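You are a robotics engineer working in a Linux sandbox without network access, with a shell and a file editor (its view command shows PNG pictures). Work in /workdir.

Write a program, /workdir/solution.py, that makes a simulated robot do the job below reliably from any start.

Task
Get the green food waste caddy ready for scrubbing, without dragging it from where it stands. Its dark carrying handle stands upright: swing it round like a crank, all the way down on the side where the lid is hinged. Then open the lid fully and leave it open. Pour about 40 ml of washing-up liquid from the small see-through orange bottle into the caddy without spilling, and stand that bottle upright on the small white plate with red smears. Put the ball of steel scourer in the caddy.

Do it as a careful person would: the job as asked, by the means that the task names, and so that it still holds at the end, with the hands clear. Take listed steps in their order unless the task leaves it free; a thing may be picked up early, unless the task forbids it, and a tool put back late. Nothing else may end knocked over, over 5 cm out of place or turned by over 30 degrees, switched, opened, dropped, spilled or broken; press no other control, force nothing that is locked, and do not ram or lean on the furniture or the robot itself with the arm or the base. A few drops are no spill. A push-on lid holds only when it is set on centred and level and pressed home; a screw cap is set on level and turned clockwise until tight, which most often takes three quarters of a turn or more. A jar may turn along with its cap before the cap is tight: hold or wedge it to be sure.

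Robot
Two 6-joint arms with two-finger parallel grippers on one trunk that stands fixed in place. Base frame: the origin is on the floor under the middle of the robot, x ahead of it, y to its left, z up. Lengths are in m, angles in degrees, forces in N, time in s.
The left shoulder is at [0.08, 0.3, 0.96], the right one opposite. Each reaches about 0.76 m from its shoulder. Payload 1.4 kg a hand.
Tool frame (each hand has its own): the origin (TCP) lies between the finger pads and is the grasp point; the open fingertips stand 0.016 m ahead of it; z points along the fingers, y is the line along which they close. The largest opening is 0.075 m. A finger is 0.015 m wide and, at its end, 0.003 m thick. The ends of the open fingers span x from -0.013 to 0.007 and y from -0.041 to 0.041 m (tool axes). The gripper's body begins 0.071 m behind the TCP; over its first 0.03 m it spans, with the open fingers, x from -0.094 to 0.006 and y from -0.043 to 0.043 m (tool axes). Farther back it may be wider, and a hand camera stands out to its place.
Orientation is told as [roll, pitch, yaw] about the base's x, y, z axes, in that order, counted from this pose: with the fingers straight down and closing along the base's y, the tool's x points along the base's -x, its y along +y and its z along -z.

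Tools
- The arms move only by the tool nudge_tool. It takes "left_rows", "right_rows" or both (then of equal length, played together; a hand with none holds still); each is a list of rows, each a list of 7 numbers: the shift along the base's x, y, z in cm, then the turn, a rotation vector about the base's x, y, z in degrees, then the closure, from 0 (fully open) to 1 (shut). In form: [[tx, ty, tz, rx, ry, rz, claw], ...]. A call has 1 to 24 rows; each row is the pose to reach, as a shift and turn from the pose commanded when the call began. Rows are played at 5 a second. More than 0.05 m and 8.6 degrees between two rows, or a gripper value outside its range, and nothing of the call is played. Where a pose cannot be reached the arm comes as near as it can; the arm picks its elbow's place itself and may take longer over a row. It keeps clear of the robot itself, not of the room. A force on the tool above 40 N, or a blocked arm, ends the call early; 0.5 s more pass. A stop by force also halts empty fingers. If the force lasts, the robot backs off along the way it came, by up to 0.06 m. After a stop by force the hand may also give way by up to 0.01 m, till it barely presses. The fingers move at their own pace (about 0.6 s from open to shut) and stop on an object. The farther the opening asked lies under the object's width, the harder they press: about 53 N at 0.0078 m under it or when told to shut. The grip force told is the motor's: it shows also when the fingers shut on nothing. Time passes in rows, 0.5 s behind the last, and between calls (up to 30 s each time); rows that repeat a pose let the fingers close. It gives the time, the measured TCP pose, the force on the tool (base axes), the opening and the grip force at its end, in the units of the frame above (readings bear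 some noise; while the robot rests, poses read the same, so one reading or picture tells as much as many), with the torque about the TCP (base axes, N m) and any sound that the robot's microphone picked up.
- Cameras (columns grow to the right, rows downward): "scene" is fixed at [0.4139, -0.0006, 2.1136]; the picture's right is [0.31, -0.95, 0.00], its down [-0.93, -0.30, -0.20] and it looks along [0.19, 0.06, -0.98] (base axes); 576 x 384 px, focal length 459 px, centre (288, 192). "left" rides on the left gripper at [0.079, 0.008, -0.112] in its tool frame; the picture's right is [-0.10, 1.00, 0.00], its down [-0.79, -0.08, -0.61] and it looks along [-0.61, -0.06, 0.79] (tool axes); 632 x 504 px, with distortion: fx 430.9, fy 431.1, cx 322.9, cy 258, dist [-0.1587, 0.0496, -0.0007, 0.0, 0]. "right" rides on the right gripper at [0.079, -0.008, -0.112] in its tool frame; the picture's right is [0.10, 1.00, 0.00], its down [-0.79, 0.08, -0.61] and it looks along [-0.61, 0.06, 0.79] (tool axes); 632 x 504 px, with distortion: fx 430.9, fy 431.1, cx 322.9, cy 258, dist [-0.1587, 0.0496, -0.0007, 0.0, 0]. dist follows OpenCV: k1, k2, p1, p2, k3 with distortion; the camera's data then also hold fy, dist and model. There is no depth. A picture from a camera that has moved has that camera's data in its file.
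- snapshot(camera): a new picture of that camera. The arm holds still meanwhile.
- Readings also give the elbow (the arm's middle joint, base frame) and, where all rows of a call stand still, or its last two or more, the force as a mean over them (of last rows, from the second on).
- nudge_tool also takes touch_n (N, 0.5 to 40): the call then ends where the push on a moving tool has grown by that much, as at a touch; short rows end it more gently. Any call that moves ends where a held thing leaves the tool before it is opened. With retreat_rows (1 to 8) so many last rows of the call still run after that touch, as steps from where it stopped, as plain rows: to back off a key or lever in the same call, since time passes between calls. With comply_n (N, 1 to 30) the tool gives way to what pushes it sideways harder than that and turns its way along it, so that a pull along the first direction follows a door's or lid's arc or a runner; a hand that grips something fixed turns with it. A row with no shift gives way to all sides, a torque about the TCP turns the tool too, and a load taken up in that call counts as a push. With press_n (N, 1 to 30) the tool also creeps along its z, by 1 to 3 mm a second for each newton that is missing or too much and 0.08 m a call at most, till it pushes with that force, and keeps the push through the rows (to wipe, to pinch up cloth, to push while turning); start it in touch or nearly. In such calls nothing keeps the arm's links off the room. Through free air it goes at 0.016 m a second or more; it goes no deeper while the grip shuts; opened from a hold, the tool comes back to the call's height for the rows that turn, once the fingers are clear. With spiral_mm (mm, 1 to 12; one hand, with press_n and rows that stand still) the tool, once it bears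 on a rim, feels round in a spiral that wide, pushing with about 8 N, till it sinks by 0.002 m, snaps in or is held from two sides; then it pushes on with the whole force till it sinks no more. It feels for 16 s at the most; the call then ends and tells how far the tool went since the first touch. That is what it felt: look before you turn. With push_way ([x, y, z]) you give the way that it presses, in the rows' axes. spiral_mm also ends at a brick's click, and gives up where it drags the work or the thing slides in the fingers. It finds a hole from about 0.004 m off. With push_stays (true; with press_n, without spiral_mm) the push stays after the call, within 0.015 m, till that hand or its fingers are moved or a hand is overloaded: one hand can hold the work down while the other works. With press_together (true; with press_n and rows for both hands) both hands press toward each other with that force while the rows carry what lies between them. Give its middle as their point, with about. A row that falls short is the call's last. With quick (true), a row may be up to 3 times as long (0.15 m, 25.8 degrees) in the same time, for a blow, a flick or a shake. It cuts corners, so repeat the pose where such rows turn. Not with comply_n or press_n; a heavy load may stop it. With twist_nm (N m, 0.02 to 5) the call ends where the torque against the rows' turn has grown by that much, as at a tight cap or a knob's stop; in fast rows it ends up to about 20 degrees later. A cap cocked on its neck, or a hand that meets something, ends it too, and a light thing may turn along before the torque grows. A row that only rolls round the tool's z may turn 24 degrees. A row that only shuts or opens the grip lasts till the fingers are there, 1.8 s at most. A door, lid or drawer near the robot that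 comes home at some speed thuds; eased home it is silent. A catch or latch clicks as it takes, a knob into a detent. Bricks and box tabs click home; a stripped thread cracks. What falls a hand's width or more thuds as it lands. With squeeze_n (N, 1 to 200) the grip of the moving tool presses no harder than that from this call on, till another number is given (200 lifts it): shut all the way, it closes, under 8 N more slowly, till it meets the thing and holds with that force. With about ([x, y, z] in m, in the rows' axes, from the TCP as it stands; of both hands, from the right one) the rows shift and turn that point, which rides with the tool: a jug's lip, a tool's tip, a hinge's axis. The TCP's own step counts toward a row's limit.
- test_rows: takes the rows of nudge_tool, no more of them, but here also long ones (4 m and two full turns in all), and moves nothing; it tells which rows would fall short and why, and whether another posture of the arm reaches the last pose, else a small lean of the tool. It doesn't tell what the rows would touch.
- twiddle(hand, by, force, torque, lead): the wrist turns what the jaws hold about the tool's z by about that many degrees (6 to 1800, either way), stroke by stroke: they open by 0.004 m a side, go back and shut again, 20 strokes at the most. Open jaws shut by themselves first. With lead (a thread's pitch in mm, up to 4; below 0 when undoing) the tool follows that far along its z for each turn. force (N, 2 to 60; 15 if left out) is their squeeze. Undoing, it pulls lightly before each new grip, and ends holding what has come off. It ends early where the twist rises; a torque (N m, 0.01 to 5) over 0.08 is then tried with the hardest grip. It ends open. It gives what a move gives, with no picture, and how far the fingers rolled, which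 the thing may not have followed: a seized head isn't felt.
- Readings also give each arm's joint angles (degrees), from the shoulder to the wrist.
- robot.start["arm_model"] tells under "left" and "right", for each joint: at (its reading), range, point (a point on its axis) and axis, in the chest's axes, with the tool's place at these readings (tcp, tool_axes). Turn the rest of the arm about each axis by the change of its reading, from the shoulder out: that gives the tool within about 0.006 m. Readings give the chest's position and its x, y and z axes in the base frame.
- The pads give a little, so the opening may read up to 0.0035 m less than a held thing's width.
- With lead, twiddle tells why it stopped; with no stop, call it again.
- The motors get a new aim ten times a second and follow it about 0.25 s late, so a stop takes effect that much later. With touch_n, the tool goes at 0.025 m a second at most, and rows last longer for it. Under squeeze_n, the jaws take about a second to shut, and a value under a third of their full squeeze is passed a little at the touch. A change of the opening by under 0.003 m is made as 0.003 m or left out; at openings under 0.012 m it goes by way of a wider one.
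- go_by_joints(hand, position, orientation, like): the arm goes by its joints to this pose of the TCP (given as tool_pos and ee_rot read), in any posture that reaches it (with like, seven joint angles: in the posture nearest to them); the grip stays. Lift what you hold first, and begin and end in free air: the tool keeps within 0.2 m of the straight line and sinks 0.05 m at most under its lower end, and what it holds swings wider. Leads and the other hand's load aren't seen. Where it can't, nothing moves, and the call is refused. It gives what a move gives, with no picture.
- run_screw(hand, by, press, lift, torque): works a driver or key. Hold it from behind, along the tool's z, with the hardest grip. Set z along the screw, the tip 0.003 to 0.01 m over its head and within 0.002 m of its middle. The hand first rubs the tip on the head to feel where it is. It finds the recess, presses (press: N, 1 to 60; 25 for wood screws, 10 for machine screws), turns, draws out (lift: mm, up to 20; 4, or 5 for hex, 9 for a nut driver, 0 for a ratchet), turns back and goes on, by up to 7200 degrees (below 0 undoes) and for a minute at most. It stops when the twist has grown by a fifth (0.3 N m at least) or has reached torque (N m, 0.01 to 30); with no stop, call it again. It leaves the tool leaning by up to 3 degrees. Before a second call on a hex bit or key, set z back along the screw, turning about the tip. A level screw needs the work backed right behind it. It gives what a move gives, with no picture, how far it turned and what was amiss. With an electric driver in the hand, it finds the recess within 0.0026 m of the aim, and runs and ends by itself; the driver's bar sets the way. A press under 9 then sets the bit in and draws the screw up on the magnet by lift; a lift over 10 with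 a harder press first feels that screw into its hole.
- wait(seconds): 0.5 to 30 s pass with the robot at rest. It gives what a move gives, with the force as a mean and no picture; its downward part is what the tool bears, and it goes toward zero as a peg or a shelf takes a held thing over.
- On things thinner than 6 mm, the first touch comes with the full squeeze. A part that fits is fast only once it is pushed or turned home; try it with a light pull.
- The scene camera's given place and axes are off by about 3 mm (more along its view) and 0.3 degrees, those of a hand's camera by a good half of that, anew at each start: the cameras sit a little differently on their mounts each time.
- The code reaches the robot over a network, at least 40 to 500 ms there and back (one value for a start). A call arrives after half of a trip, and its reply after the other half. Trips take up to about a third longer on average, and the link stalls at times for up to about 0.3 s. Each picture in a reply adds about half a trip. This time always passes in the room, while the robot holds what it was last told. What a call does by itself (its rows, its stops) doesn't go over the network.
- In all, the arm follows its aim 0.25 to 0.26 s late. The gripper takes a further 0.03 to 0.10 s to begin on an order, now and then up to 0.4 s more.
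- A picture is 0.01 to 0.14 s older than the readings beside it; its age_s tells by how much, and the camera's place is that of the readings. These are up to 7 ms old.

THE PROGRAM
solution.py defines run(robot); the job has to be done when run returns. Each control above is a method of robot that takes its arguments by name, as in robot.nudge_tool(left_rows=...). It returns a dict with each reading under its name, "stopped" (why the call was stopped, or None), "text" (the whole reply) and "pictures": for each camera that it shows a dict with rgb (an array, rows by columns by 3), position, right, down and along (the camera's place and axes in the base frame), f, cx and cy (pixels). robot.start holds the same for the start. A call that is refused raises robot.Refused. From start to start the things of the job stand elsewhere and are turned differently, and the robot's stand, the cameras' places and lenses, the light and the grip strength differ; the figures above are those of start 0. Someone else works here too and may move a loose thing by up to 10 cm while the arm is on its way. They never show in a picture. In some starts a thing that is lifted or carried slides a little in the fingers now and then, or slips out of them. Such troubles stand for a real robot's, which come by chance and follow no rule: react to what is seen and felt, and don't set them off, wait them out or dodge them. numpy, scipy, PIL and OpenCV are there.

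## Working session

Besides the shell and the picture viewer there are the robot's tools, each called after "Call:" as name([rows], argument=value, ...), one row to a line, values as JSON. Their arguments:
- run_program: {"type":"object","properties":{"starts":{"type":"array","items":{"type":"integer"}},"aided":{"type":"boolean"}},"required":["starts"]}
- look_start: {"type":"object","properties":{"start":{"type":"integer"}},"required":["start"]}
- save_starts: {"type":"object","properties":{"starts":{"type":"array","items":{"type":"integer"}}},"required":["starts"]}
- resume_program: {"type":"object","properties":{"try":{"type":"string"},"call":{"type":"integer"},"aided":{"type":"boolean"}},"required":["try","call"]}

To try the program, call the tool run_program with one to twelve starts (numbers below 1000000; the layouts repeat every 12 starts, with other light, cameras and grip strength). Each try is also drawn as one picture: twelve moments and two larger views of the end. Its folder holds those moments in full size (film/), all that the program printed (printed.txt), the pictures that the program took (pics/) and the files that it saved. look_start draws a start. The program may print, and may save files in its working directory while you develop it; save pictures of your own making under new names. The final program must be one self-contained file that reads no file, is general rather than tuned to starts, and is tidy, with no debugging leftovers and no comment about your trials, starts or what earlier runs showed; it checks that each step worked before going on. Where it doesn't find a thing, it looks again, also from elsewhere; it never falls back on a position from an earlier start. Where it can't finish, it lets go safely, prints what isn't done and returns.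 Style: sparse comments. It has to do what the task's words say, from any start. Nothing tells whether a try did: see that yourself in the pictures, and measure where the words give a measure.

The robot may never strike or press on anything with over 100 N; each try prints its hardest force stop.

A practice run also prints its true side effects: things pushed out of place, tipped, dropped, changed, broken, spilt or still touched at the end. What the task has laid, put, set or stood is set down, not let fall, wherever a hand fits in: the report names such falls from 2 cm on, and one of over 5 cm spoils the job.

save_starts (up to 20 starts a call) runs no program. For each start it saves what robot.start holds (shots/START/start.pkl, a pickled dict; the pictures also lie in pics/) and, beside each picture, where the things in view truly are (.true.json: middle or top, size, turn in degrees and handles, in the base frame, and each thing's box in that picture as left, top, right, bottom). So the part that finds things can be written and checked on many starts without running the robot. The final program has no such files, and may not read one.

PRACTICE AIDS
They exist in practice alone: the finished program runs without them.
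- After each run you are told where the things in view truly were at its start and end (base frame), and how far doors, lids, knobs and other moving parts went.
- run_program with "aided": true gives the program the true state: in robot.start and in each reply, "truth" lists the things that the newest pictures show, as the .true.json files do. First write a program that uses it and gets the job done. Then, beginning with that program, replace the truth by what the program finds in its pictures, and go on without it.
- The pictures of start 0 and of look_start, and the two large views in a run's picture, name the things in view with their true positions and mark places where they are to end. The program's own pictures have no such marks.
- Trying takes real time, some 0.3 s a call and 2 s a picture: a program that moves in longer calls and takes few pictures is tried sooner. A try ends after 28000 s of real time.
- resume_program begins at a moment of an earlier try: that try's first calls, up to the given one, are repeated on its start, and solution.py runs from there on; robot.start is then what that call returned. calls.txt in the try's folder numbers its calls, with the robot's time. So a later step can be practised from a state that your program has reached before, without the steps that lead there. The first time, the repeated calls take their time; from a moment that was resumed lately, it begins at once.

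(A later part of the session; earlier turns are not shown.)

```bash
cd /workdir && for s in 108 109 110 111 112 113 114 115 116 117 118 119; do echo "== $s"; grep -v "glance\|^plans" runs/042_start$s/log.txt | grep -i "pour\|ml\|portion\|slid\|trouble\|tally" | cut -c1-200 | head -14; done
```

```text
== 108
Trouble: the lid did not come along
#31 t188 gauge sup 0.81 tcp [-2.2 -0.2 55.7 21.3] lev 79.2 ml 270.5 tilt 2.0 (thought 0.6) gap 66.9
#37 t241 gauge sup 0.84 tcp [ 1.7 -0.5 63.1 20.7] lev 79.2 ml 270.4 tilt 1.0 (thought 2.3) gap 67.1
#39 t256 gauge sup 0.83 tcp [ 1.9 -0.6 63.  20.8] lev 81.8 ml 273.4 tilt 50.5 (thought 50.8) gap 67.1
#40 t273 gauge sup 0.81 tcp [ 1.9 -0.6 63.  20.9] lev 77.3 ml 259.7 tilt 50.8 (thought 51.0) gap 67.1
round: model 16.6 got 13.7 ml 273.4 brim 74.6 late 1.0 slid 0.1 poured 13.7 course 76.6/1.1 79.0/1.1 79.6/1.1 79.6/1.2 79.6/0.8
#41 t292 gauge sup 0.84 tcp [ 1.8 -0.5 63.  20.9] lev 71.3 ml 241.0 tilt 50.8 (thought 51.0) gap 67.1
round: model 19.1 got 18.6 ml 259.7 brim 76.0 late 0.6 slid 0.1 poured 32.3 course 78.6/1.1 81.0/1.1 81.4/1.1 81.4/1.1 81.4/0.8
#42 t309 gauge sup 0.83 tcp [ 1.8 -0.6 63.  20.8] lev 69.1 ml 233.9 tilt 51.0 (thought 51.2) gap 67.1
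round: model 7.5 got 7.2 ml 241.0 brim 77.8 late 0.5 slid 0.1 poured 39.5 course 78.1/1.1 80.4/1.0 81.0/1.3 81.0/1.1 81.0/0.8
#43 t320 gauge sup 0.87 tcp [ 1.5 -0.4 63.  20.9] lev 67.8 ml 230.8 tilt 1.5 (thought 0.1) gap 67.1
About 40 ml poured.
== 109
#22 t122 gauge sup 0.84 tcp [-3.1 -0.2 57.1 22.4] lev 86.6 ml 296.2 tilt 1.4 (thought 0.6) gap 66.6
#24 t146 gauge sup 0.85 tcp [-2.7 -0.1 57.  22.1] lev 89.6 ml 298.0 tilt 46.5 (thought 47.2) gap 66.5
#25 t164 gauge sup 0.87 tcp [-2.4  0.1 57.  22. ] lev 82.5 ml 277.3 tilt 47.1 (thought 47.7) gap 66.5
round: model 15.5 got 20.7 ml 298.0 brim 71.7 late 1.0 slid 0.3 poured 20.7 course 72.7/1.0 75.9/1.1 76.5/1.0 77.1/1.2 77.1/0.8
#26 t184 gauge sup 0.86 tcp [-2.3  0.1 57.  22. ] lev 77.2 ml 260.6 tilt 47.9 (thought 48.6) gap 66.5
round: model 15.3 got 16.7 ml 277.3 brim 74.2 late 1.8 slid 0.1 poured 37.3 course 74.9/1.1 78.0/1.0 78.8/1.0 78.8/1.1 78.8/1.0 78.8/0.7
#27 t202 gauge sup 0.87 tcp [-2.2  0.2 57.  22. ] lev 76.4 ml 258.2 tilt 47.8 (thought 48.5) gap 66.5
round: model 2.4 got 2.4 ml 260.6 brim 75.9 late 2.0 slid 0.1 poured 39.7 course 74.2/1.0 76.9/1.1 77.8/1.1 77.8/1.0 77.8/0.7
#28 t219 gauge sup 0.85 tcp [-2.2 -0.4 57.1 21.9] lev 74.6 ml 254.4 tilt 1.0 (thought 1.0) gap 66.5
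About 40 ml poured.
== 110
#21 t125 gauge sup 0.78 tcp [-2.1 -0.3 58.7 21.3] lev 83.9 ml 286.8 tilt 0.5 (thought 1.2) gap 66.1
#27 t175 gauge sup 0.69 tcp [-0.7 -0.5 60.8 21.2] lev 83.9 ml 286.7 tilt 1.2 (thought 1.0) gap 66.4
#29 t195 gauge sup 0.87 tcp [-0.4  0.2 60.7 21.2] lev 86.6 ml 289.1 tilt 47.1 (thought 47.8) gap 66.4
#30 t213 gauge sup 0.84 tcp [-0.5  0.2 65.3 24.2] lev 80.2 ml 270.0 tilt 47.7 (thought 48.3) gap 66.4
round: model 15.7 got 19.1 ml 289.1 brim 72.8 late 1.0 slid 6.0 poured 17.4 course 73.9/0.9 77.3/0.9 77.7/1.0 77.8/0.9 77.8/0.9 77.8/0.6
#31 t221 gauge sup 0.84 tcp [-0.5  0.2 65.3 24.2] lev 80.3 ml 270.2 tilt 47.8 (thought 48.3) gap 66.4
#33 t230 gauge sup 0.86 tcp [-0.5  0.2 65.3 24.1] lev 80.9 ml 270.6 tilt 50.8 (thought 51.2) gap 66.4
#34 t247 gauge sup 0.86 tcp [-0.6  0.2 65.3 24.2] lev 74.6 ml 251.7 tilt 50.0 (thought 50.4) gap 66.4
round: model 16.9 got 18.9 ml 270.6 brim 74.9 late 1.0 slid 0.2 poured 36.3 course 77.2/0.9 79.5/0.9 79.7/0.9 79.9/0.9 79.9/0.9 79.9/0.6
#35 t265 gauge sup 0.86 tcp [-0.6  0.2 65.3 24.1] lev 73.3 ml 247.6 tilt 49.9 (thought 50.3) gap 66.4
round: model 3.9 got 4.1 ml 251.7 brim 76.8 late 1.2 slid 0.1 poured 40.4 course 74.8/1.0 77.6/0.8 78.8/1.0 78.8/0.9 78.8/0.8 78.8/1.0 78.8/0.7
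#36 t281 gauge sup 0.76 tcp [-0.5  0.1 65.3 24. ] lev 71.6 ml 244.1 tilt 1.3 (thought 1.2) gap 66.4
About 40 ml poured.
== 111
#21 t130 gauge sup 0.69 tcp [-2.6 -0.4 55.2 21. ] lev 71.1 ml 242.3 tilt 1.0 (thought 0.9) gap 67.9
#23 t148 gauge sup 0.89 tcp [-2.4 -0.5 55.  21.2] lev 72.9 ml 245.3 tilt 52.3 (thought 52.7) gap 67.5
#24 t167 gauge sup 0.89 tcp [-2.4 -0.4 55.  21.3] lev 68.3 ml 230.9 tilt 52.3 (thought 52.6) gap 67.5
round: model 17.3 got 14.4 ml 245.3 brim 77.4 late 1.0 slid 0.3 poured 14.4 course 78.6/1.2 81.7/1.0 81.7/1.1 82.3/1.0 82.3/1.1 82.3/0.8
#25 t186 gauge sup 0.87 tcp [-0.4 -0.4 55.3 21.2] lev 64.4 ml 218.1 tilt 52.4 (thought 52.7) gap 67.1
round: model 17.2 got 12.8 ml 230.9 brim 78.7 late 0.6 slid 1.9 poured 29.5 course 78.7/1.1 82.5/1.0 83.7/1.1 84.6/1.0 84.6/0.7
#26 t208 gauge sup 0.89 tcp [ 1.3 -0.2 55.2 21.6] lev 61.4 ml 208.0 tilt 52.9 (thought 53.3) gap 66.3
round: model 11.8 got 10.1 ml 218.1 brim 79.9 late 0.6 slid 2.3 poured 40.4 course 79.0/1.1 82.1/1.0 83.5/1.1 83.5/1.0 84.3/1.1 84.3/0.8
#27 t222 gauge sup 0.86 tcp [ 1.2 -0.2 55.4 21.5] lev 60.3 ml 204.6 tilt 0.5 (thought 0.9) gap 66.3
About 40 ml poured.
== 112
#22 t122 gauge sup 0.80 tcp [ 0.4 -0.1 61.1 20.5] lev 67.0 ml 228.2 tilt 1.4 (thought 2.2) gap 66.6
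#24 t138 gauge sup 0.82 tcp [ 0.3  0.1 61.1 20.6] lev 69.0 ml 232.7 tilt 53.8 (thought 54.7) gap 66.6
#25 t157 gauge sup 0.84 tcp [ 0.2  0.1 61.1 20.7] lev 65.1 ml 219.8 tilt 54.1 (thought 55.0) gap 66.6
round: model 16.0 got 12.9 ml 232.7 brim 78.6 late 1.0 slid 0.1 poured 12.9 course 80.0/1.1 82.9/1.0 83.6/1.1 83.6/1.1 83.6/0.8
#26 t174 gauge sup 0.85 tcp [ 0.1  0.1 61.1 20.7] lev 59.2 ml 200.3 tilt 54.3 (thought 55.2) gap 66.6
round: model 20.3 got 19.5 ml 219.8 brim 79.8 late 0.5 slid 0.2 poured 32.4 course 82.2/1.0 84.7/1.1 85.1/1.0 85.6/1.1 85.6/0.8
#27 t192 gauge sup 0.83 tcp [ 0.1  0.1 61.1 20.7] lev 57.4 ml 194.1 tilt 54.5 (thought 55.4) gap 66.6
round: model 7.2 got 6.2 ml 200.3 brim 81.6 late 0.4 slid 0.0 poured 38.6 course 81.7/1.0 84.2/1.1 84.4/1.0 84.9/1.1 84.9/0.8
#28 t204 gauge sup 0.90 tcp [-0.2 -0.4 61.2 20.9] lev 56.0 ml 189.8 tilt 2.2 (thought 0.8) gap 66.6
About 39 ml poured.
== 113
#22 t96 gauge sup 0.85 tcp [ 0.1 -0.5 63.5 21.2] lev 73.3 ml 249.8 tilt 1.3 (thought 0.3) gap 66.9
#24 t115 gauge sup 0.89 tcp [ 0.3 -0.  63.4 21.1] lev 74.8 ml 251.5 tilt 52.0 (thought 52.0) gap 66.9
#25 t131 gauge sup 0.91 tcp [ 0.4  0.  63.4 21. ] lev 70.3 ml 236.8 tilt 53.3 (thought 53.3) gap 66.9
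round: model 15.3 got 14.7 ml 251.5 brim 76.8 late 1.0 slid 0.0 poured 14.7 course 77.8/0.7 81.2/1.0 81.7/0.8 81.7/0.7 81.7/0.8 81.7/0.6
#26 t148 gauge sup 0.92 tcp [ 0.4  0.  63.4 21. ] lev 64.0 ml 216.6 tilt 52.7 (thought 52.7) gap 66.9
round: model 20.2 got 20.3 ml 236.8 brim 78.2 late 0.9 slid 0.1 poured 35.0 course 79.9/0.8 83.2/0.7 83.3/0.8 83.5/0.7 83.7/0.8 83.8/0.8 83.8/0.6
#27 t164 gauge sup 0.90 tcp [ 0.4  0.  63.4 21. ] lev 62.5 ml 211.6 tilt 52.8 (thought 52.8) gap 66.9
round: model 4.7 got 4.9 ml 216.6 brim 80.1 late 0.9 slid 0.1 poured 39.9 course 78.2/0.7 81.3/0.8 82.5/0.9 82.6/0.7 82.6/0.8 82.6/0.7 82.6/0.5
#28 t176 gauge sup 0.90 tcp [ 0.3 -0.5 63.5 21. ] lev 61.6 ml 209.3 tilt 1.3 (thought 1.3) gap 66.9
About 40 ml poured.
== 114
Trouble: the lid did not come along
#37 t227 gauge sup 0.83 tcp [-0.3 -0.1 60.3 21.1] lev 86.3 ml 295.1 tilt 1.0 (thought 1.6) gap 66.1
#39 t242 gauge sup 0.70 tcp [-0.1  0.3 60.2 21. ] lev 89.8 ml 298.8 tilt 46.0 (thought 47.7) gap 66.1
#40 t260 gauge sup 0.70 tcp [ 0.1  0.4 60.2 20.9] lev 83.6 ml 280.7 tilt 46.4 (thought 48.1) gap 66.1
round: model 14.9 got 18.1 ml 298.8 brim 71.6 late 1.0 slid 0.2 poured 18.1 course 73.8/0.9 76.1/1.0 76.4/1.0 77.2/0.9 77.2/0.6
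#41 t278 gauge sup 0.69 tcp [ 0.1  0.4 60.2 20.9] lev 77.9 ml 263.1 tilt 46.7 (thought 48.4) gap 66.1
round: model 17.1 got 17.6 ml 280.7 brim 73.8 late 1.5 slid 0.1 poured 35.7 course 75.8/1.0 78.4/1.0 78.8/0.9 78.8/1.0 78.8/0.9 78.8/0.6
#42 t295 gauge sup 0.69 tcp [ 0.2  0.4 60.2 21. ] lev 76.4 ml 258.5 tilt 46.7 (thought 48.3) gap 66.1
round: model 4.5 got 4.6 ml 263.1 brim 75.6 late 1.6 slid 0.1 poured 40.3 course 75.0/0.9 77.3/1.0 78.1/0.9 78.1/1.0 78.1/0.9 78.1/0.6
#43 t307 gauge sup 0.85 tcp [-0.  -0.1 60.3 21. ] lev 74.5 ml 254.2 tilt 0.4 (thought 1.0) gap 66.1
About 40 ml poured.
== 115
#21 t98 gauge sup 0.79 tcp [ 0.6  0.1 60.8 21.2] lev 79.9 ml 272.7 tilt 0.8 (thought 1.6) gap 66.2
#23 t112 gauge sup 0.80 tcp [ 0.5 -0.4 60.7 21.2] lev 82.6 ml 276.3 tilt 49.3 (thought 49.9) gap 66.2
#24 t128 gauge sup 0.81 tcp [ 0.4 -0.4 60.7 21.2] lev 77.5 ml 260.9 tilt 49.5 (thought 50.1) gap 66.2
round: model 16.7 got 15.4 ml 276.3 brim 74.3 late 1.0 slid 0.2 poured 15.4 course 75.1/0.9 78.0/0.8 79.3/0.7 79.3/0.8 79.3/0.8 79.3/0.8 79.3/0.6
#25 t144 gauge sup 0.81 tcp [ 0.4 -0.4 60.7 21.2] lev 71.0 ml 240.2 tilt 49.9 (thought 50.5) gap 66.2
round: model 17.2 got 20.7 ml 260.9 brim 75.8 late 0.8 slid 0.0 poured 36.1 course 77.2/0.8 80.5/0.7 80.7/0.8 81.6/0.8 81.6/0.7 81.6/0.5
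#26 t160 gauge sup 0.82 tcp [ 0.5 -0.4 60.6 21.2] lev 70.0 ml 237.0 tilt 50.3 (thought 50.9) gap 66.2
round: model 3.7 got 3.2 ml 240.2 brim 77.9 late 1.2 slid 0.1 poured 39.3 course 76.6/0.8 79.2/0.7 79.9/0.9 80.0/0.8 80.0/0.7 80.0/0.8 80.0/0.6
#27 t171 gauge sup 0.91 tcp [ 0.3 -0.4 60.7 21.2] lev 68.5 ml 233.4 tilt 1.5 (thought 0.6) gap 66.2
About 39 ml poured.
== 116
#22 t102 gauge sup 0.63 tcp [-4.6 -0.1 73.4 25.1] lev 71.6 ml 243.8 tilt 1.4 (thought 0.7) gap 67.9
#24 t115 gauge sup 0.78 tcp [-4.1 -0.4 73.1 24.7] lev 74.0 ml 248.4 tilt 53.2 (thought 53.1) gap 67.9
#25 t131 gauge sup 0.79 tcp [-4.  -0.3 73.  24.6] lev 71.8 ml 241.5 tilt 53.5 (thought 53.4) gap 67.5
round: model 17.3 got 6.9 ml 248.4 brim 77.1 late 1.0 slid 0.2 poured 6.9 course 78.6/0.8 81.8/0.8 81.8/0.7 81.8/0.8 81.8/0.8 82.2/0.8 82.2/0.6
#26 t146 gauge sup 0.79 tcp [-3.9 -0.2 73.1 24.6] lev 62.6 ml 211.5 tilt 54.0 (thought 53.9) gap 67.5
round: model 25.0 got 30.0 ml 241.5 brim 77.7 late -0.8 slid 0.1 poured 36.9 course 81.4/0.8 83.3/0.8 83.8/0.8 84.4/0.8 84.4/0.8 84.4/0.6
#27 t162 gauge sup 0.78 tcp [-3.9 -0.2 73.1 24.6] lev 61.1 ml 206.7 tilt 54.0 (thought 53.9) gap 67.5
round: model 3.0 got 4.8 ml 211.5 brim 80.5 late -0.3 slid 0.1 poured 41.7 course 79.8/0.8 81.8/1.0 82.4/0.8 82.4/0.7 82.4/0.8 82.4/0.8 82.4/0.6
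#28 t173 gauge sup 0.79 tcp [-4.  -0.1 73.3 24.7] lev 59.4 ml 201.5 tilt 0.6 (thought 0.7) gap 67.5
About 42 ml poured.
== 117
#22 t112 gauge sup 0.69 tcp [-4.1 -0.4 56.1 21.7] lev 69.0 ml 235.0 tilt 1.5 (thought 1.6) gap 67.8
#24 t132 gauge sup 0.87 tcp [-2.1  0.3 56.7 21.9] lev 71.3 ml 240.3 tilt 52.4 (thought 53.1) gap 67.3
#25 t152 gauge sup 0.88 tcp [-0.6  0.1 56.9 23. ] lev 67.1 ml 226.7 tilt 52.9 (thought 53.6) gap 66.5
round: model 17.2 got 13.5 ml 240.3 brim 77.9 late 1.0 slid 3.2 poured 15.4 course 79.3/1.0 82.0/1.0 82.7/1.1 82.7/0.9 82.7/1.0 82.7/0.7
#26 t160 gauge sup 0.88 tcp [-0.5  0.2 56.9 23.1] lev 67.1 ml 226.6 tilt 52.8 (thought 53.5) gap 66.5
#28 t169 gauge sup 0.84 tcp [-0.3  0.2 56.8 23.1] lev 66.5 ml 224.1 tilt 54.6 (thought 55.0) gap 66.5
#29 t188 gauge sup 0.85 tcp [-0.3  0.1 56.8 23.1] lev 60.7 ml 205.1 tilt 54.7 (thought 55.1) gap 66.5
round: model 20.2 got 19.0 ml 224.1 brim 79.4 late 1.0 slid 0.2 poured 34.3 course 81.3/1.0 84.3/1.2 84.3/1.0 84.7/0.9 84.7/1.0 84.7/0.7
#30 t206 gauge sup 0.83 tcp [-0.   0.2 57.2 25.9] lev 59.3 ml 200.5 tilt 54.1 (thought 54.4) gap 66.3
round: model 5.8 got 4.6 ml 205.1 brim 81.1 late 0.9 slid 4.2 poured 39.6 course 79.1/0.9 82.0/1.0 83.9/1.1 83.9/1.0 83.9/1.0 83.9/0.7
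#31 t223 gauge sup 0.81 tcp [-0.1 -0.3 57.2 25.7] lev 58.3 ml 197.7 tilt 1.1 (thought 1.3) gap 66.3
About 40 ml poured.
== 118
#22 t118 gauge sup 0.72 tcp [-0.2 -0.4 58.9 21.5] lev 72.2 ml 246.0 tilt 1.7 (thought 0.9) gap 67.6
#24 t139 gauge sup 0.86 tcp [ 0.9  0.6 59.5 22.2] lev 74.4 ml 249.8 tilt 53.3 (thought 53.7) gap 67.0
#25 t159 gauge sup 0.87 tcp [ 0.9  0.6 59.5 22.2] lev 69.7 ml 235.4 tilt 52.4 (thought 52.8) gap 67.0
round: model 17.1 got 14.4 ml 249.8 brim 76.9 late 1.0 slid 0.1 poured 14.4 course 78.0/1.1 81.2/1.1 81.8/0.9 81.8/1.0 81.8/1.0 81.8/0.7
#26 t179 gauge sup 0.88 tcp [ 0.9  0.6 59.5 22.3] lev 63.7 ml 215.7 tilt 52.5 (thought 52.9) gap 67.0
round: model 19.2 got 19.7 ml 235.4 brim 78.3 late 0.6 slid 0.1 poured 34.2 course 79.3/1.0 82.2/0.9 83.6/1.0 83.7/1.0 83.7/1.0 83.7/0.7
#27 t198 gauge sup 0.87 tcp [ 0.8  0.6 59.5 22.2] lev 62.2 ml 210.6 tilt 52.7 (thought 53.0) gap 67.0
round: model 5.5 got 5.0 ml 215.7 brim 80.2 late 0.6 slid 0.1 poured 39.2 course 78.4/0.9 81.7/1.0 82.8/1.0 82.8/1.0 82.8/1.0 82.8/0.7
#28 t214 gauge sup 0.87 tcp [ 0.9  0.1 59.5 22. ] lev 60.9 ml 206.8 tilt 1.1 (thought 1.6) gap 67.0
About 39 ml poured.
== 119
#22 t111 gauge sup 0.91 tcp [ 0.7  0.3 61.8 20.9] lev 63.3 ml 215.0 tilt 1.8 (thought 2.0) gap 66.2
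#24 t126 gauge sup 0.67 tcp [ 1.  -0.3 61.7 20.6] lev 65.0 ml 219.0 tilt 55.8 (thought 55.8) gap 66.2
#25 t143 gauge sup 0.70 tcp [ 1.1 -0.3 61.7 20.5] lev 61.4 ml 207.1 tilt 56.0 (thought 56.0) gap 66.2
round: model 17.1 got 11.9 ml 219.0 brim 79.8 late 1.0 slid 0.1 poured 11.9 course 81.4/1.1 83.7/1.0 84.9/0.9 84.9/0.9 84.9/0.9 84.9/0.6
#26 t160 gauge sup 0.71 tcp [ 1.2 -0.3 61.7 20.4] lev 55.5 ml 187.5 tilt 56.2 (thought 56.1) gap 66.2
round: model 22.0 got 19.7 ml 207.1 brim 80.9 late 0.2 slid 0.1 poured 31.6 course 82.9/0.9 86.3/0.9 86.3/1.0 86.8/0.9 86.8/0.9 86.8/0.6
#27 t176 gauge sup 0.70 tcp [ 1.2 -0.3 61.7 20.4] lev 53.6 ml 181.0 tilt 55.9 (thought 55.9) gap 66.2
round: model 8.8 got 6.4 ml 187.5 brim 82.7 late -0.0 slid 0.0 poured 38.0 course 82.4/0.9 85.3/0.9 86.2/1.0 86.2/0.9 86.2/0.9 86.2/0.6
#28 t185 gauge sup 0.87 tcp [ 1.2 -0.1 61.7 20.6] lev 52.4 ml 177.2 tilt 1.0 (thought 0.4) gap 66.2
About 38 ml poured.
```

```bash
cd /workdir && cat src/g_job.py
```

```text
# ---------------------------------------------------------------- the job

DOSE, DOSE_SHORT = 40.0, 2.5
DWELL = 4.0
PINCH = 4.5


class Job(Watcher):
    def __init__(self, robot):
        super().__init__(robot)
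        self.poured, self.tipped, self.late = 0.0, None, 1.0
        self.bottle_stands, self.scourer_in = False, False

    def swing_handle(self):
        world = self.world
        for end in (0,) if world.handle < -40 else (90, 55):
            plan = cheapest(fork_plan(world, hand, end) for hand in SIDE)
            if plan.lack < 1:
                break
        hand, poses = plan.hand, usable(plan, "swing the handle").poses()
        self.grip(hand, FORK)
        self.approach(hand, poses[0])
        self.goto(hand, poses[1], within=0.002)
        self.sight_caddy(hand, needed=hand not in self.sighted)
        self.goto(hand, poses[2], within=0.002)
        for k in (4, 6):
            self.move({hand: poses[k - 1:k + 1]}, step=0.012, turn=5)
            world.handle = plan.turns[k] + (10 if plan.turns[k] > 45 else -10)
            self.sight_caddy(hand, handle=10)
            self.settle({hand: poses[k]}, within=0.003, tries=1)
        self.slack[hand][2] = max(self.slack[hand][2], 0)
        self.move({hand: poses[7:9]}, step=0.012, turn=5)
        world.handle = HANDLE_DOWN if end else 0.0
        self.move({hand: poses[9:]}, step=0.015)

    def hook_lid(self, plan):
        world, hand, poses = self.world, plan.hand, plan.poses()
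        self.grip(hand, OPEN)
        self.approach(hand, poses[0])
        for pose in (poses[1], (0.35 * poses[1][0] + 0.65 * poses[2][0], poses[2][1]), poses[2]):
            self.goto(hand, pose, step=0.008, point=plan.tip)
            self.sight_caddy(hand, needed=True)
        self.goto(hand, poses[2], point=plan.tip)
        for first, last in ((3, 3), (4, 5), (6, 7), (8, 9), (10, 11), (12, 13)):
            self.move({hand: poses[first:last + 1]}, step=0.008, turn=4)
            self.settle({hand: poses[last]}, point=plan.tip, within=0.002 if last < 4 else 0.004, tries=2)
            if last < 13:
                self.check_lid(hand, plan.lid[last])
        world.lid = LID_OPEN
        self.move({hand: poses[14:]}, step=0.015)

    def pinch_lid(self, plans):
        world = self.world

        def go(k, away=0.0, **options):
            goals = {plan.hand: (plan.p[k] - away * plan.inward, plan.R[k]) for plan in plans}
            self.move({hand: [pose] for hand, pose in goals.items()}, step=0.008, turn=5)
            self.settle(goals, PINCH_TIP, **options)

        for plan in plans:
            self.grip(plan.hand, 0)
            self.approach(plan.hand, plan.poses()[0])
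        for k, away in ((1, 0), (2, 0.004)):
            go(k, away, within=0.0015)
            for hand in SIDE:
                self.sight_caddy(hand, needed=True)
        go(2, 0.001, within=0.0015)
        try:
            self.push = {plan.hand: PINCH * plan.inward for plan in plans}
            for k in range(2, 9):
                go(k, within=0.003, tries=1)
                if k in (4, 6):
                    self.check_lid(plans[k == 4].hand, plans[0].lid[k])
            world.lid = LID_OPEN
        finally:
            self.push, self.slack = ({hand: np.zeros(n) for hand in SIDE} for n in (3, 6))
            poses = {hand: self.pose(hand) for hand in SIDE}
            self.follow({plan.hand: [(poses[plan.hand][0] - away * plan.inward, poses[plan.hand][1]) for away in (0, 0.035)] for plan in plans}, step=0.008)

    def push_lid(self, plan):
        hand, poses = plan.hand, plan.poses()
        self.grip(hand, 0)
        self.approach(hand, poses[0], lid=3)
        self.goto(hand, poses[1], within=0.003)
        self.move({hand: poses[2:5]}, step=0.006, turn=4)
        self.world.lid = LID_OPEN
        self.move({hand: poses[5:]}, step=0.015)

    def open_lid(self):
        world = self.world
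        if world.lid > 45:
            return self.push_lid(usable(cheapest(push_plan(world, hand) for hand in SIDE), "push the lid"))
        hook = cheapest(hook_plan(world, hand) for hand in SIDE)
        if hook.lack > 0.65:
            pinch = pinch_plans(world)
            if max(plan.lack for plan in pinch) < hook.lack:
                return self.pinch_lid([usable(plan, "lift the lid") for plan in pinch])
        self.hook_lid(usable(hook, "lift the lid"))

    def take_bottle(self, plan):
        world, hand, poses = self.world, plan.hand, usable(plan, "take the bottle").poses()
        self.grip(hand, OPEN)
        if plan.hold.by_neck:
            self.travel(hand, view_plan(world, hand, world.things["bottle"] + 0.06 * UP, 0.2).poses()[0])
            self.sight_bottle(hand)
        self.travel(hand, poses[0])
        for pose in poses[1:4]:
            self.sight_bottle(hand, needed=not plan.hold.by_neck)
            self.goto(hand, pose, step=0.01)
        self.grip(hand, 0, 35)
        if abs(self.gap(hand) - (0.022 if plan.hold.by_neck else 0.066)) > 0.008:
            self.grip(hand, OPEN)
            raise Failed("the fingers missed the bottle")
        self.holds[hand], self.bottle_stands = plan.hold, False
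        self.taken_from = world.things.pop("bottle")
        self.goto(hand, poses[4], step=0.008, within=0.004, tries=1)

    def stand_bottle(self, hand, at):
        """Sets the bottle down on the counter at a spot, or on the plate if none is given."""
        world, on_plate = self.world, at is None
        for _ in range(3):
            at = world.things["plate"] + PLATE_WELL if on_plate else at
            plan = usable(stand_plan(world, hand, self.holds[hand], at), "stand the bottle")
            self.travel(hand, plan.poses()[0])
            self.glance()
            if not on_plate or np.linalg.norm(world.things["plate"] + PLATE_WELL - at) < 0.012:
                break
        if not self.holds[hand].by_neck:
            self.wait(1)
            self.gauge(hand)
        p, R = self.holds[hand].tool(at, spin(plan.x[0] * UP))
        self.goto(hand, (p + 0.035 * UP, R), step=0.01, within=0.003, tries=2)
        self.goto(hand, (p + 0.012 * UP, R), step=0.01, within=0.002)
        for depth in (0.012, 0.018, 0.024, 0.03):
            before = self.pose(hand)[0][2]
            touched = not self.follow({hand: [(p - depth * UP, R)]}, step=0.003, touch_n=5)
            height = self.pose(hand)[0][2]
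            if touched and height < p[2] + 0.005 or height > before - 0.001:
                break
        self.grip(hand, OPEN)
        del self.holds[hand]
        world.things["bottle"] = at
        off = self.pose(hand)[0] - plan.p[1]
        self.move({hand: [(q + off, S) for q, S in plan.poses()[2:]]}, step=0.01)
        self.bottle_stands = bool(self.sight_bottle(hand, needed=False))

    def fetch(self, use):
        """Gives a hand that holds the bottle and is fit for a use; where it must first be set down for one, does that instead."""
        world = self.world
        if not self.holds:
            at = self.locate("bottle")
            grips = {hand: grip_plan(world, hand) for hand in SIDE}
            del world.things["bottle"]
            uses = {hand: use(hand, grips[hand].hold if grips[hand].lack < 1 else USUAL_HOLD) for hand in SIDE}
            world.things["bottle"] = at
            plan = min(grips.values(), key=lambda grip: grip.cost + min(uses[grip.hand].cost, 2) + 9 * (grip.lack > 1))
            self.take_bottle(plan if plan.lack < 1 else cheapest([plan] + [grip_plan(world, hand, True) for hand in SIDE]))
        (hand, hold), = self.holds.items()
        if use(hand, hold).lack < 1:
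            return hand
        users = [user for user in SIDE if use(user, USUAL_HOLD).lack < 1]
        self.stand_bottle(hand, free_spot(world, hand, hold, users, self.taken_from))

    def tilt(self, hand, lean=np.eye(3)):
        return angle(lean @ self.pose(hand)[1] @ self.holds[hand].axes[:, 2], UP)

    def tally(self, hand, lean=None):
        """Reads the level, and books what has run out since the bottle was last tipped.

        That tells how freely it runs, unless the bottle has slid meanwhile: then the level is no surer than the reckoning.
        """
        self.wait(2)
        ml, lean = self.gauge(hand, lean)
        if self.tipped:
            (before, lip, course), self.tipped = self.tipped, None
            offsets = np.arange(-2.5, 8, 0.1)
            if np.linalg.norm(self.holds[hand].lip - lip) > 0.0015:
                self.poured += (before - ml + outflow(before, course)) / 2
            else:
                flows = outflow(before, [(tilt + offsets, seconds) for tilt, seconds in course]) + 0.01 * offsets
                trust = min(outflow(before, course) / 25, 0.6) if self.poured > 3 else 0.9
                self.late += trust * np.interp(before - ml, flows, offsets)
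                self.poured += before - ml
        return ml, lean

    def tip(self, hand, tilted, lean, ml, want):
        """Creeps up to the tilt at which a portion runs out and stays till it should have."""
        tilts = np.arange(50, 100, 0.1)
        peak = np.interp(want, outflow(ml, [(tilts, DWELL)]), tilts) - self.late
        asked, course = peak - 7 + self.tilt(hand) - self.tilt(hand, lean), []
        rising = zip(tilted(*np.linspace(self.tilt(hand), asked, 5)[1:]), (0.004, 0.008, 0.01, 0.01))
        self.move({hand: [(p + lift * UP, R) for (p, R), lift in rising]}, turn=3)
        self.slack[hand][:3] += np.clip(tilted(asked)[0][0] + 0.01 * UP - self.pose(hand)[0], [-0.01, -0.01, 0], 0.02)
        self.tipped = ml, self.holds[hand].lip, course
        for _ in range(14):
            asked += np.clip(0.8 * (peak - self.tilt(hand, lean)), 0, 3)
            began = self.now["time_s"]
            self.move({hand: tilted(asked)}, turn=4)
            course.append((self.tilt(hand, lean) + self.late, self.now["time_s"] - began))
            if outflow(ml, course + [(course[-1][0], 1.2 * course[-1][1])]) > want:
                break
        course.append((course[-1][0], 0.7 * course[-1][1]))

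    def pour(self):
        """Pours in portions, and reads the level after each."""
        world = self.world
        hand = self.fetch(lambda hand, hold: pour_plan(world, hand, hold, 52, 84))
        if not hand:
            return
        ml, _ = self.tally(hand)
        first, last, hold = brim_tilt(ml) - 25, brim_tilt(ml + self.poured - DOSE) + 3, self.holds[hand]
        plan = usable(pour_plan(world, hand, hold, first, last), "pour")

        def tilted(*tilts):
            p, R = pour_poses(world, self.holds[hand], plan.x[None], np.minimum(tilts, last + 9), last)
            return list(zip(p[0], R[0]))

        self.travel(hand, tilted(first)[0])
        self.settle({hand: tilted(first)[0]}, within=0.006, tries=1)
        self.sight_caddy(hand)
        lean = None
        for _ in range(7):
            self.goto(hand, tilted(first)[0], within=0.004, tries=2)
            self.check_caddy()
            ml, lean = self.tally(hand, lean)
            due, slid = DOSE - self.poured, np.linalg.norm(self.holds[hand].lip - hold.lip) > 0.003
            if due < DOSE_SHORT or slid and pour_plan(world, hand, self.holds[hand], first, last, plan.x).cost > plan.cost + 0.25:
                return
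            try:
                self.tip(hand, tilted, lean, ml, min(due, max(due * (0.75 if self.poured > 3 else 0.4), 12)))
            finally:
                self.follow({hand: tilted(*np.linspace(max(self.tilt(hand) - 6, first), first, 5))}, turn=4)

    def shelve(self):
        world = self.world
        at = self.locate("plate") + PLATE_WELL
        hand = self.fetch(lambda hand, hold: stand_plan(world, hand, hold, at))
        if hand:
            self.stand_bottle(hand, None)

    def pick_scourer(self):
        world, planned = self.world, self.locate("scourer")
        plan = usable(cheapest(pick_plan(world, hand, planned + 0.012 * UP) for hand in SIDE), "take the scourer")
        hand, poses = plan.hand, plan.poses()
        self.grip(hand, OPEN)
        self.travel(hand, poses[0])
        for p, R in poses[1:3]:
            if not self.spy("scourer", self.picture(hand), world.things["scourer"], 0.04):
                raise Failed("the scourer is not where it was")
            shift = world.things["scourer"] - planned
            self.goto(hand, (p + shift, R), within=0.002, tries=2)
        self.grip(hand, 0, 15)
        if not self.grasps(hand):
            self.grip(hand, OPEN)
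            raise Failed("the fingers missed the scourer")
        self.taken_from, self.scourer_in = world.things.pop("scourer"), False
        self.windows.clear()
        self.move({hand: [(poses[3][0] + shift, R)]})
        return hand

    def put_scourer(self):
        hand = next(filter(self.grasps, SIDE), None) or self.pick_scourer()
        poses = usable(drop_plan(self.world, hand), "reach into the caddy").poses()
        self.travel(hand, poses[0])
        self.check_caddy()
        self.sight_caddy(hand)
        self.move({hand: poses[1:2]}, step=0.01)
        self.goto(hand, poses[2], step=0.01, within=0.003)
        if not self.grasps(hand):
            raise Failed("the scourer slipped")
        self.grip(hand, OPEN)
        self.scourer_in, self.windows["scourer"] = True, (self.world.origin, 0.22)
        self.move({hand: poses[1::-1]}, step=0.012)

    def undone(self):
        """The steps that the last survey shows to be left, in their order."""
        world, things = self.world, self.world.things
        shelved = self.bottle_stands and np.linalg.norm(things.get("bottle", 9) - things.get("plate", 0)) < 0.04
        steps = [(world.handle > 85, "the handle is not down", self.swing_handle),
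                 (world.lid > 100, "the lid is not open", self.open_lid),
                 (self.poured > DOSE - 2 * DOSE_SHORT, "the washing-up liquid is not poured", self.pour),
                 (shelved, "the bottle is not on the plate", self.shelve),
                 (self.scourer_in and "scourer" in self.unseen, "the scourer is not in the caddy", self.put_scourer)]
        return [step[1:] for step in steps if not step[0]]

    def back_off(self):
        self.wait(0.5)
        self.holds = {hand: hold if self.gap(hand) > 0.045 else Hold(-0.13 * hold.axes[:, 2], hold.axes)
                      for hand, hold in self.holds.items() if self.grasps(hand)}
        self.glance()
        for hand in set(SIDE) - self.parked:
            self.mind_arms()
            p, R = self.pose(hand)
            liked = 0.03 * UP if self.grasps(hand) else -0.06 * R[:, 2]
            self.follow({hand: escape_plan(self.world, hand, p, R, self.balls(hand), liked).poses()}, step=0.01)

    def let_go(self, on_plate):
        """Sets down what is still held, and clears the hands."""
        for hand in filter(self.grasps, SIDE):
            if hand in self.holds:
                self.stand_bottle(hand, None if on_plate else free_spot(self.world, hand, self.holds[hand], SIDE, self.taken_from))
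            else:
                poses = pick_plan(self.world, hand, self.taken_from + 0.014 * UP).poses()
                self.travel(hand, poses[3])
                self.goto(hand, poses[2], within=0.003)
                self.grip(hand, OPEN)
                self.move({hand: poses[1::-1]})
        self.park(*SIDE)

    def attempt(self, action, *args):
        try:
            action(*args)
            return True
        except (Failed, self.robot.Refused) as trouble:
            print("Trouble:", trouble)
            try:
                self.back_off()
            except (Failed, self.robot.Refused):
                pass
            return False

    def release(self):
        return any(self.attempt(self.let_go, on_plate) for on_plate in (False, "plate" in self.world.things, False))

    def work(self):
        """Surveys the things and takes the first step that is left, till none is or one keeps failing, even with a fresh grip."""
        tries, pouring = [], False
        while True:
            seen = pouring or self.attempt(self.survey)
            if seen and not self.undone():
                return
            step = self.undone()[0][1] if seen else self.survey
            tries.append((step, self.poured // 4))
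            if tries.count(tries[-1]) > 8:
                return
            worked = seen and self.attempt(step)
            if not worked and tries.count(tries[-1]) in (4, 6):
                self.release()
            pouring = worked and step == self.pour and bool(self.holds)


def run(robot):
    job = Job(robot)
    job.attempt(job.rise)
    job.work()
    if job.undone():
        job.release()
        job.attempt(job.survey)
    for what, _ in job.undone():
        print("Not done:", what)
    print("About %.0f ml poured." % job.poured)
```

View /workdir/runs/042_start108/film.png

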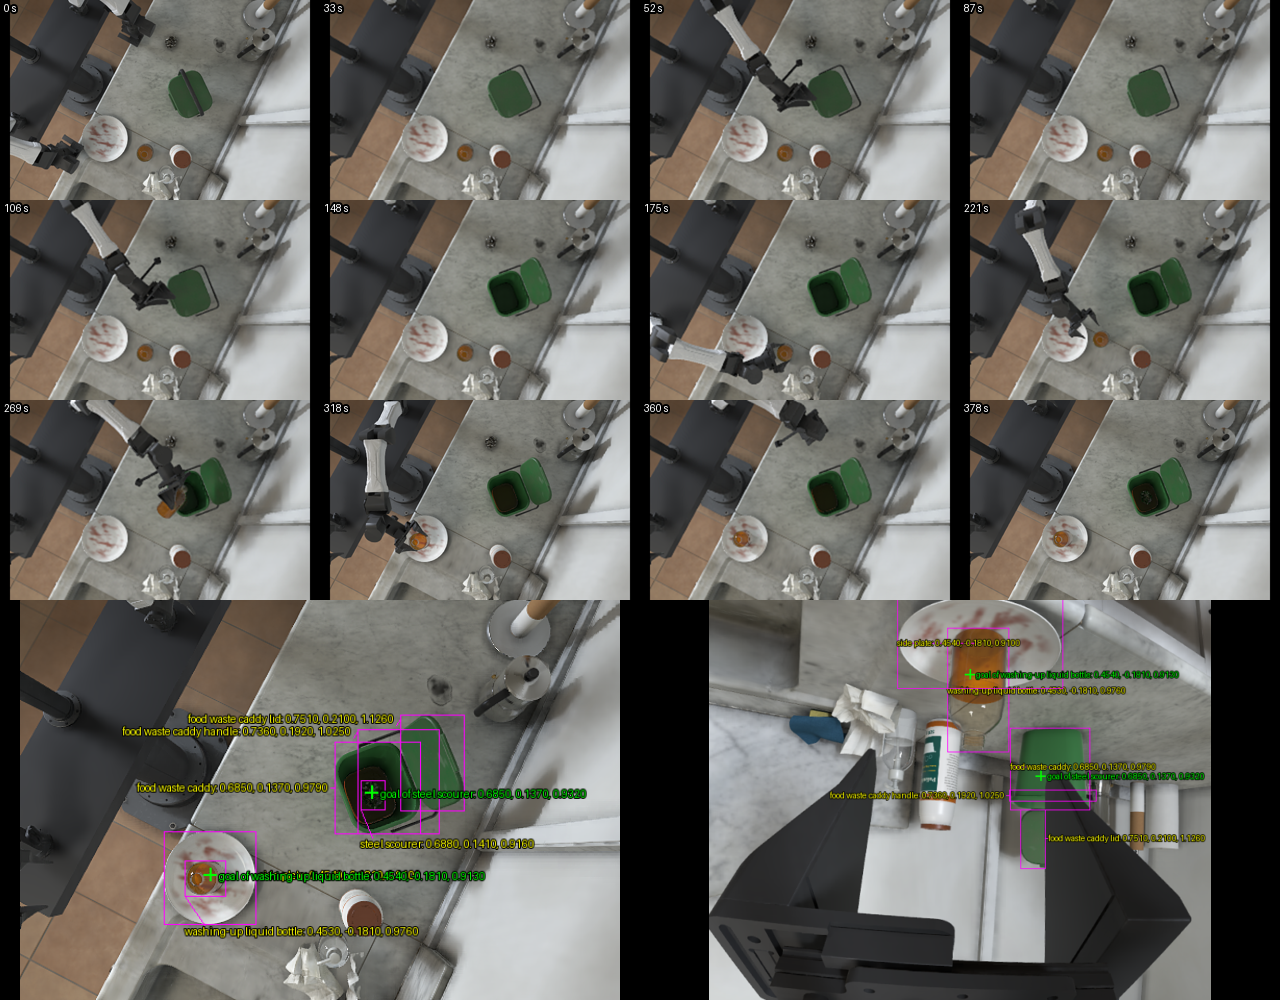

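```bash
cd /workdir && cat src/a_kin.py src/c_world.py
```

```text
"""Handle down, lid open, 40 ml of washing-up liquid into the caddy, bottle on the plate, scourer in the caddy."""
import cv2
import numpy as np
from scipy.linalg import block_diag
from scipy.spatial import ConvexHull
from scipy.spatial.transform import Rotation as Rot

SIDE = {"left": 1.0, "right": -1.0}
OTHER = {"left": "right", "right": "left"}
UP = np.array([0.0, 0.0, 1.0])
TOP = 0.9
OPEN = 0.075


class Failed(Exception):
    pass


# ---------------------------------------------------------------- kinematics

Q_LO = np.array([-148.0, -88, 16, -88, 8, -118])
Q_HI = np.array([173.0, 118, 175, 88, 172, 118])
UPPER, FORE, FORE_BEND = 0.264, np.hypot(0.245, 0.06), np.arctan2(0.06, 0.245)
LEVEL = np.array([[0.0, 0, 1], [0, 1, 0], [-1, 0, 0]])


def unit(v):
    v = np.asarray(v, float)
    return v / (np.linalg.norm(v, axis=-1, keepdims=True) + 1e-12)


def vec(*parts):
    return np.stack(np.broadcast_arrays(*parts), -1).astype(float)


def apply(R, v):
    return (R @ np.asarray(v, float)[..., None])[..., 0]


def flip(R):
    return np.swapaxes(R, -1, -2)


def spin(w):
    w = np.array(w, float)
    return Rot.from_rotvec(w.reshape(-1, 3), degrees=True).as_matrix().reshape(w.shape + (3,))


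def rotvec(R):
    return Rot.from_matrix(R).as_rotvec(degrees=True)


def heading(yaw):
    return vec(np.cos(np.radians(yaw)), np.sin(np.radians(yaw)), 0)


def angle(a, b):
    return np.degrees(np.arccos(np.clip((unit(a) * unit(b)).sum(-1), -1, 1)))


def aim(angles):
    """Tool axes from (yaw, dip, roll) of the fingers; at roll 0 the camera hangs below them."""
    a = np.array(angles, float)
    return (Rot.from_euler("ZYX", a.reshape(-1, 3), degrees=True).as_matrix() @ LEVEL).reshape(a.shape + (3,))


def angles_of(R):
    return Rot.from_matrix(R @ LEVEL.T).as_euler("ZYX", degrees=True)


def reach(hand, p, R):
    """Degrees left to the nearest joint limit (below 0: out of reach), and the places of elbow, wrist, hand joint and its motor."""
    s, base, z = -SIDE[hand], np.array([0.06, 0.3 * SIDE[hand], 0.96]), R[..., 2]
    joint = p - 0.1663 * z - 0.044 * R[..., 0]
    w = joint - base
    a1 = np.arctan2(w[..., 1], w[..., 0])
    c, n = np.cos(a1), np.sin(a1)
    a5 = np.arcsin(np.clip(n * z[..., 0] - c * z[..., 1], -1, 1))
    phi = np.arctan2(-z[..., 2], c * z[..., 0] + n * z[..., 1])
    u = np.hypot(w[..., 0], w[..., 1]) - 0.02 - 0.074 * np.cos(phi)
    v = w[..., 2] + 0.074 * np.sin(phi)
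    bend = np.arccos(np.clip((u * u + v * v - UPPER ** 2 - FORE ** 2) / (2 * UPPER * FORE), -1, 1))
    a2 = np.arctan2(u, v) - np.arctan2(FORE * np.sin(bend), UPPER + FORE * np.cos(bend))
    a3 = bend + FORE_BEND
    a4 = (phi - a2 - a3 + 1.5 * np.pi) % (2 * np.pi) - np.pi
    k = vec(c * np.sin(phi), n * np.sin(phi), np.cos(phi))
    a6 = np.arctan2((k * R[..., 1]).sum(-1), -(k * R[..., 0]).sum(-1))
    q = np.degrees(vec(s * a1, a2, a3, a4, np.pi / 2 + s * a5, s * a6))
    room = np.minimum(np.minimum(q - Q_LO, Q_HI - q).min(-1), (UPPER + FORE - 0.001 - np.hypot(u, v)) / 0.0015)
    out = 0.02 + UPPER * np.sin(a2)
    elbow = base + vec(c * out, n * out, UPPER * np.cos(a2))
    return room, elbow, base + vec(c * (u + 0.02), n * (u + 0.02), v), joint, joint + 0.05 * k


def levers(hand, p, R):
    """The shift (m) and turn (degrees) of the tool for one degree at each joint, and for a shift of the whole arm."""
    _, elbow, wrist, joint, motor = reach(hand, p, R)
    base = np.array([0.06, 0.3 * SIDE[hand], 0.96])
    out = unit((joint - base) * [1, 1, 0])
    across = np.cross(UP, out)
    axes = np.array([UP, across, across, across, unit(motor - joint), R[:, 2]])
    points = np.array([base, base + 0.02 * out, elbow, wrist, joint, joint])
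    return np.c_[np.c_[np.radians(np.cross(axes, p - points)), axes].T, np.eye(6)[:, :3]]


# ---------------------------------------------------------------- clearance and search

TIERS = {"bottle": [(0.034, 0.103), (0.026, 0.114), (0.013, 0.139)], "plate": [(0.1, 0.02)],
         "scourer": [(0.03, 0.025)], "canister": [(0.04, 0.23)]}
FIN = np.array([[x, t, z] for z, back, thick in ((0.016, -0.005, 0.002), (0.006, -0.014, 0.004), (-0.005, -0.023, 0.006),
                                                 (-0.017, -0.033, 0.009), (-0.031, -0.045, 0.015), (-0.044, -0.068, 0.022),
                                                 (-0.057, -0.092, 0.029))
                for x, t in ((0.0065, 0.0), (0.0065, thick), (back, 0.0), (back / 2, thick))]
               + [[x, 0.031, -0.07] for x in (0.0065, -0.027, -0.06, -0.094)])
PALM = np.array([[x, y, -0.079, 0.021] for x in (-0.074, -0.044, -0.014) for y in (-0.036, 0, 0.036)]
                + [[-0.044, 0, -0.12, 0.036], [0.012, 0, -0.125, 0.012], [0.048, 0, -0.123, 0.012]])
BOTTLE_BALLS = np.array([[0, 0, z, 0.034] for z in (0.034, 0.062, 0.09)] + [[0, 0, 0.128, 0.015]]
                        + [[*(0.03 * heading(a)[:2]), -0.01, 0.004] for a in range(0, 360, 45)])


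def hand_balls(hand, gap):
    """Balls (x, y, z, radius) in the tool frame that stand for the hand."""
    fin = np.c_[FIN + [0, gap / 2, 0], np.zeros(len(FIN))]
    return np.vstack([fin, fin * [1, -1, 1, 1], PALM, [0.083, 0.008 * SIDE[hand], -0.117, 0.017]])


def arm_balls(hand, p, R, balls):
    room, elbow, wrist, joint, motor = reach(hand, p, R)
    links = [motor, joint, (joint + wrist) / 2] + [wrist + t * (elbow - wrist) for t in (0, 0.2, 0.4, 0.6, 0.8, 1)]
    points = np.concatenate([p[..., None, :] + balls[:, :3] @ flip(R), np.stack(links, -2)], -2)
    return room, points.astype(np.float32), np.r_[balls[:, 3], np.full(len(links), 0.042)].astype(np.float32)


def slab(a, b):
    return np.minimum(np.maximum(a, b), 0) + np.sqrt(np.maximum(a, 0) ** 2 + np.maximum(b, 0) ** 2)


def rounded(x, y, a, b, r):
    return slab(np.abs(x) - (a - r), np.abs(y) - (b - r)) - r


class World:
    """What stands on the counter. The caddy's y axis points to its hinge."""

    def __init__(self):
        self.origin, self.axes = None, None
        self.handle, self.lid = 0.0, 0.0
        self.things = {}
        self.back, self.clutter = 1.0, None
        self.arms = {hand: np.zeros((0, 4)) for hand in SIDE}

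    def place(self, local):
        return self.origin + np.asarray(local, float) @ self.axes.T

    def distances(self, P, handle=None, lid=None):
        """Signed distances of points from each thing; handle and lid may give an angle for each step of a path."""
        x, y, z = np.moveaxis(P, -1, 0)
        d = {"counter": z - TOP, "room": np.minimum(0.7 - np.abs(y), slab(np.float32(self.back) - x, z - 1.15))}
        for name, at in self.things.items():
            r = np.sqrt((x - float(at[0])) ** 2 + (y - float(at[1])) ** 2)
            d[name] = np.min([slab(r - radius, z - float(at[2] + height)) for radius, height in TIERS[name]], 0)
        if self.origin is None:
            return d
        x, y, z = np.moveaxis((P - self.origin.astype(np.float32)) @ self.axes.astype(np.float32), -1, 0)

        def turned(about, deg):
            a = np.radians(deg, dtype=np.float32)[..., None]
            v, w = y - float(about[1]), z - float(about[2])
            return v * np.cos(a) - w * np.sin(a), v * np.sin(a) + w * np.cos(a)

        side = rounded(x, y, 0.0762, 0.0635, 0.037)
        wall = side + 0.075 * np.maximum(0.148 - z, 0)
        d["body"] = np.minimum(slab(np.abs(wall + 0.0015) - 0.0015, z - 0.158), slab(np.abs(side - 0.0015) - 0.0045, np.abs(z - 0.153) - 0.005))
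        v, w = turned(HINGE, self.lid if lid is None else lid)
        d["lid"] = np.minimum(slab(rounded(x, v + 0.07, 0.0833, 0.0704, 0.04), np.abs(w - 0.006) - 0.006),
                              slab(rounded(x, v + 0.14, 0.034, 0.008, 0.002), np.abs(w - 0.004) - 0.004))
        v, w = turned(PIVOT, self.handle if handle is None else handle)
        d["handle"] = slab(np.maximum(np.abs(rounded(x, w, 0.0916, 0.1013, 0.013)) - 0.0023, -w - 0.008), np.abs(v) - 0.0068)
        return d

    def lack(self, hand, p, R, balls, near=(), want=0.028, **angles):
        """How far each pose falls short of the room it should have: 0 is ample, 1 the least that will do.

        `near` gives, for the things that are worked on, the room that the fingertips need from them.
        """
        room, P, radius = arm_balls(hand, p, R, balls)
        lack = (10 - room) / 8
        lack = np.where(lack > 1, 1 + np.log(np.maximum(lack, 1)), lack)
        rows = room.min(-1) > min(0, np.quantile(room.min(-1), 0.8)) - 1e-6
        P, behind = P[rows], np.r_[np.maximum(-0.004 - balls[:, 2], 0), np.ones(len(radius) - len(balls))]
        d = self.distances(P, **angles)
        for i, ball in enumerate(self.arms[OTHER[hand]].astype(np.float32)):
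            d[i] = np.sqrt(((P - ball[:3]) ** 2).sum(-1)) - ball[3]
        worst = lack[rows]
        for name in d:
            need = np.minimum(near[name] + 0.2 * behind, 0.02) if name in near else np.full(len(radius), want)
            scale = (1 / (0.6 * np.maximum(need, 0) + 0.003)).astype(np.float32)
            worst = np.maximum(worst, (((need + radius).astype(np.float32) - d[name]) * scale).max(-1))
        lack[~rows] += 3
        lack[rows] = worst
        return np.maximum(lack, 0)


def search(cost, lo, hi, start=None, size=300, rounds=8):
    """Random search that narrows in on the least cost within the bounds."""
    rng = np.random.default_rng(search.calls)
    search.calls += 1
    lo, hi = np.array(lo, float), np.array(hi, float)
    x = rng.uniform(lo, hi, (4 * size, len(lo)))
    if start is not None:
        x[0] = start
    best, scores = x[:0], np.zeros(0)
    for k in range(rounds + 1):
        best, scores = np.vstack([best, x]), np.r_[scores, cost(x)]
        keep = np.argsort(scores)[:max(4, 24 - 3 * k)]
        best, scores = best[keep], scores[keep]
        step = rng.normal(size=(size, len(lo))) * (hi - lo) * 0.12 * 0.75 ** k * (rng.random((size, len(lo))) < 0.6)
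        x = np.clip(best[rng.integers(len(best), size=size)] + step, lo, hi)
    return best[0], scores[0]


search.calls = 0


class Plan:
    """The best of a family of paths; `way` maps parameters to poses, a further lack and a dislike."""

    def __init__(self, world, hand, way, lo, hi, balls, start=None, **room):
        def judge(x):
            p, R, more, dislike = way(x)
            lack = np.maximum(world.lack(hand, p, R, balls, **room), more)
            return lack.max(1), 0.3 * lack.mean(1) + dislike

        def cost(x):
            lack, dislike = judge(x)
            return lack + 2 * np.maximum(lack - 0.7, 0) + dislike

        self.hand = hand
        self.x, self.cost = search(cost, lo, hi, start)
        self.lack = judge(self.x[None])[0][0]
        self.p, self.R = (a[0] for a in way(self.x[None])[:2])

    def poses(self):
        return list(zip(self.p, self.R))


def cheapest(plans):
    return min(plans, key=lambda plan: plan.cost)


def usable(plan, purpose):
    if plan.lack > 1.2:
        raise Failed("there is no room to " + purpose)
    return plan
```

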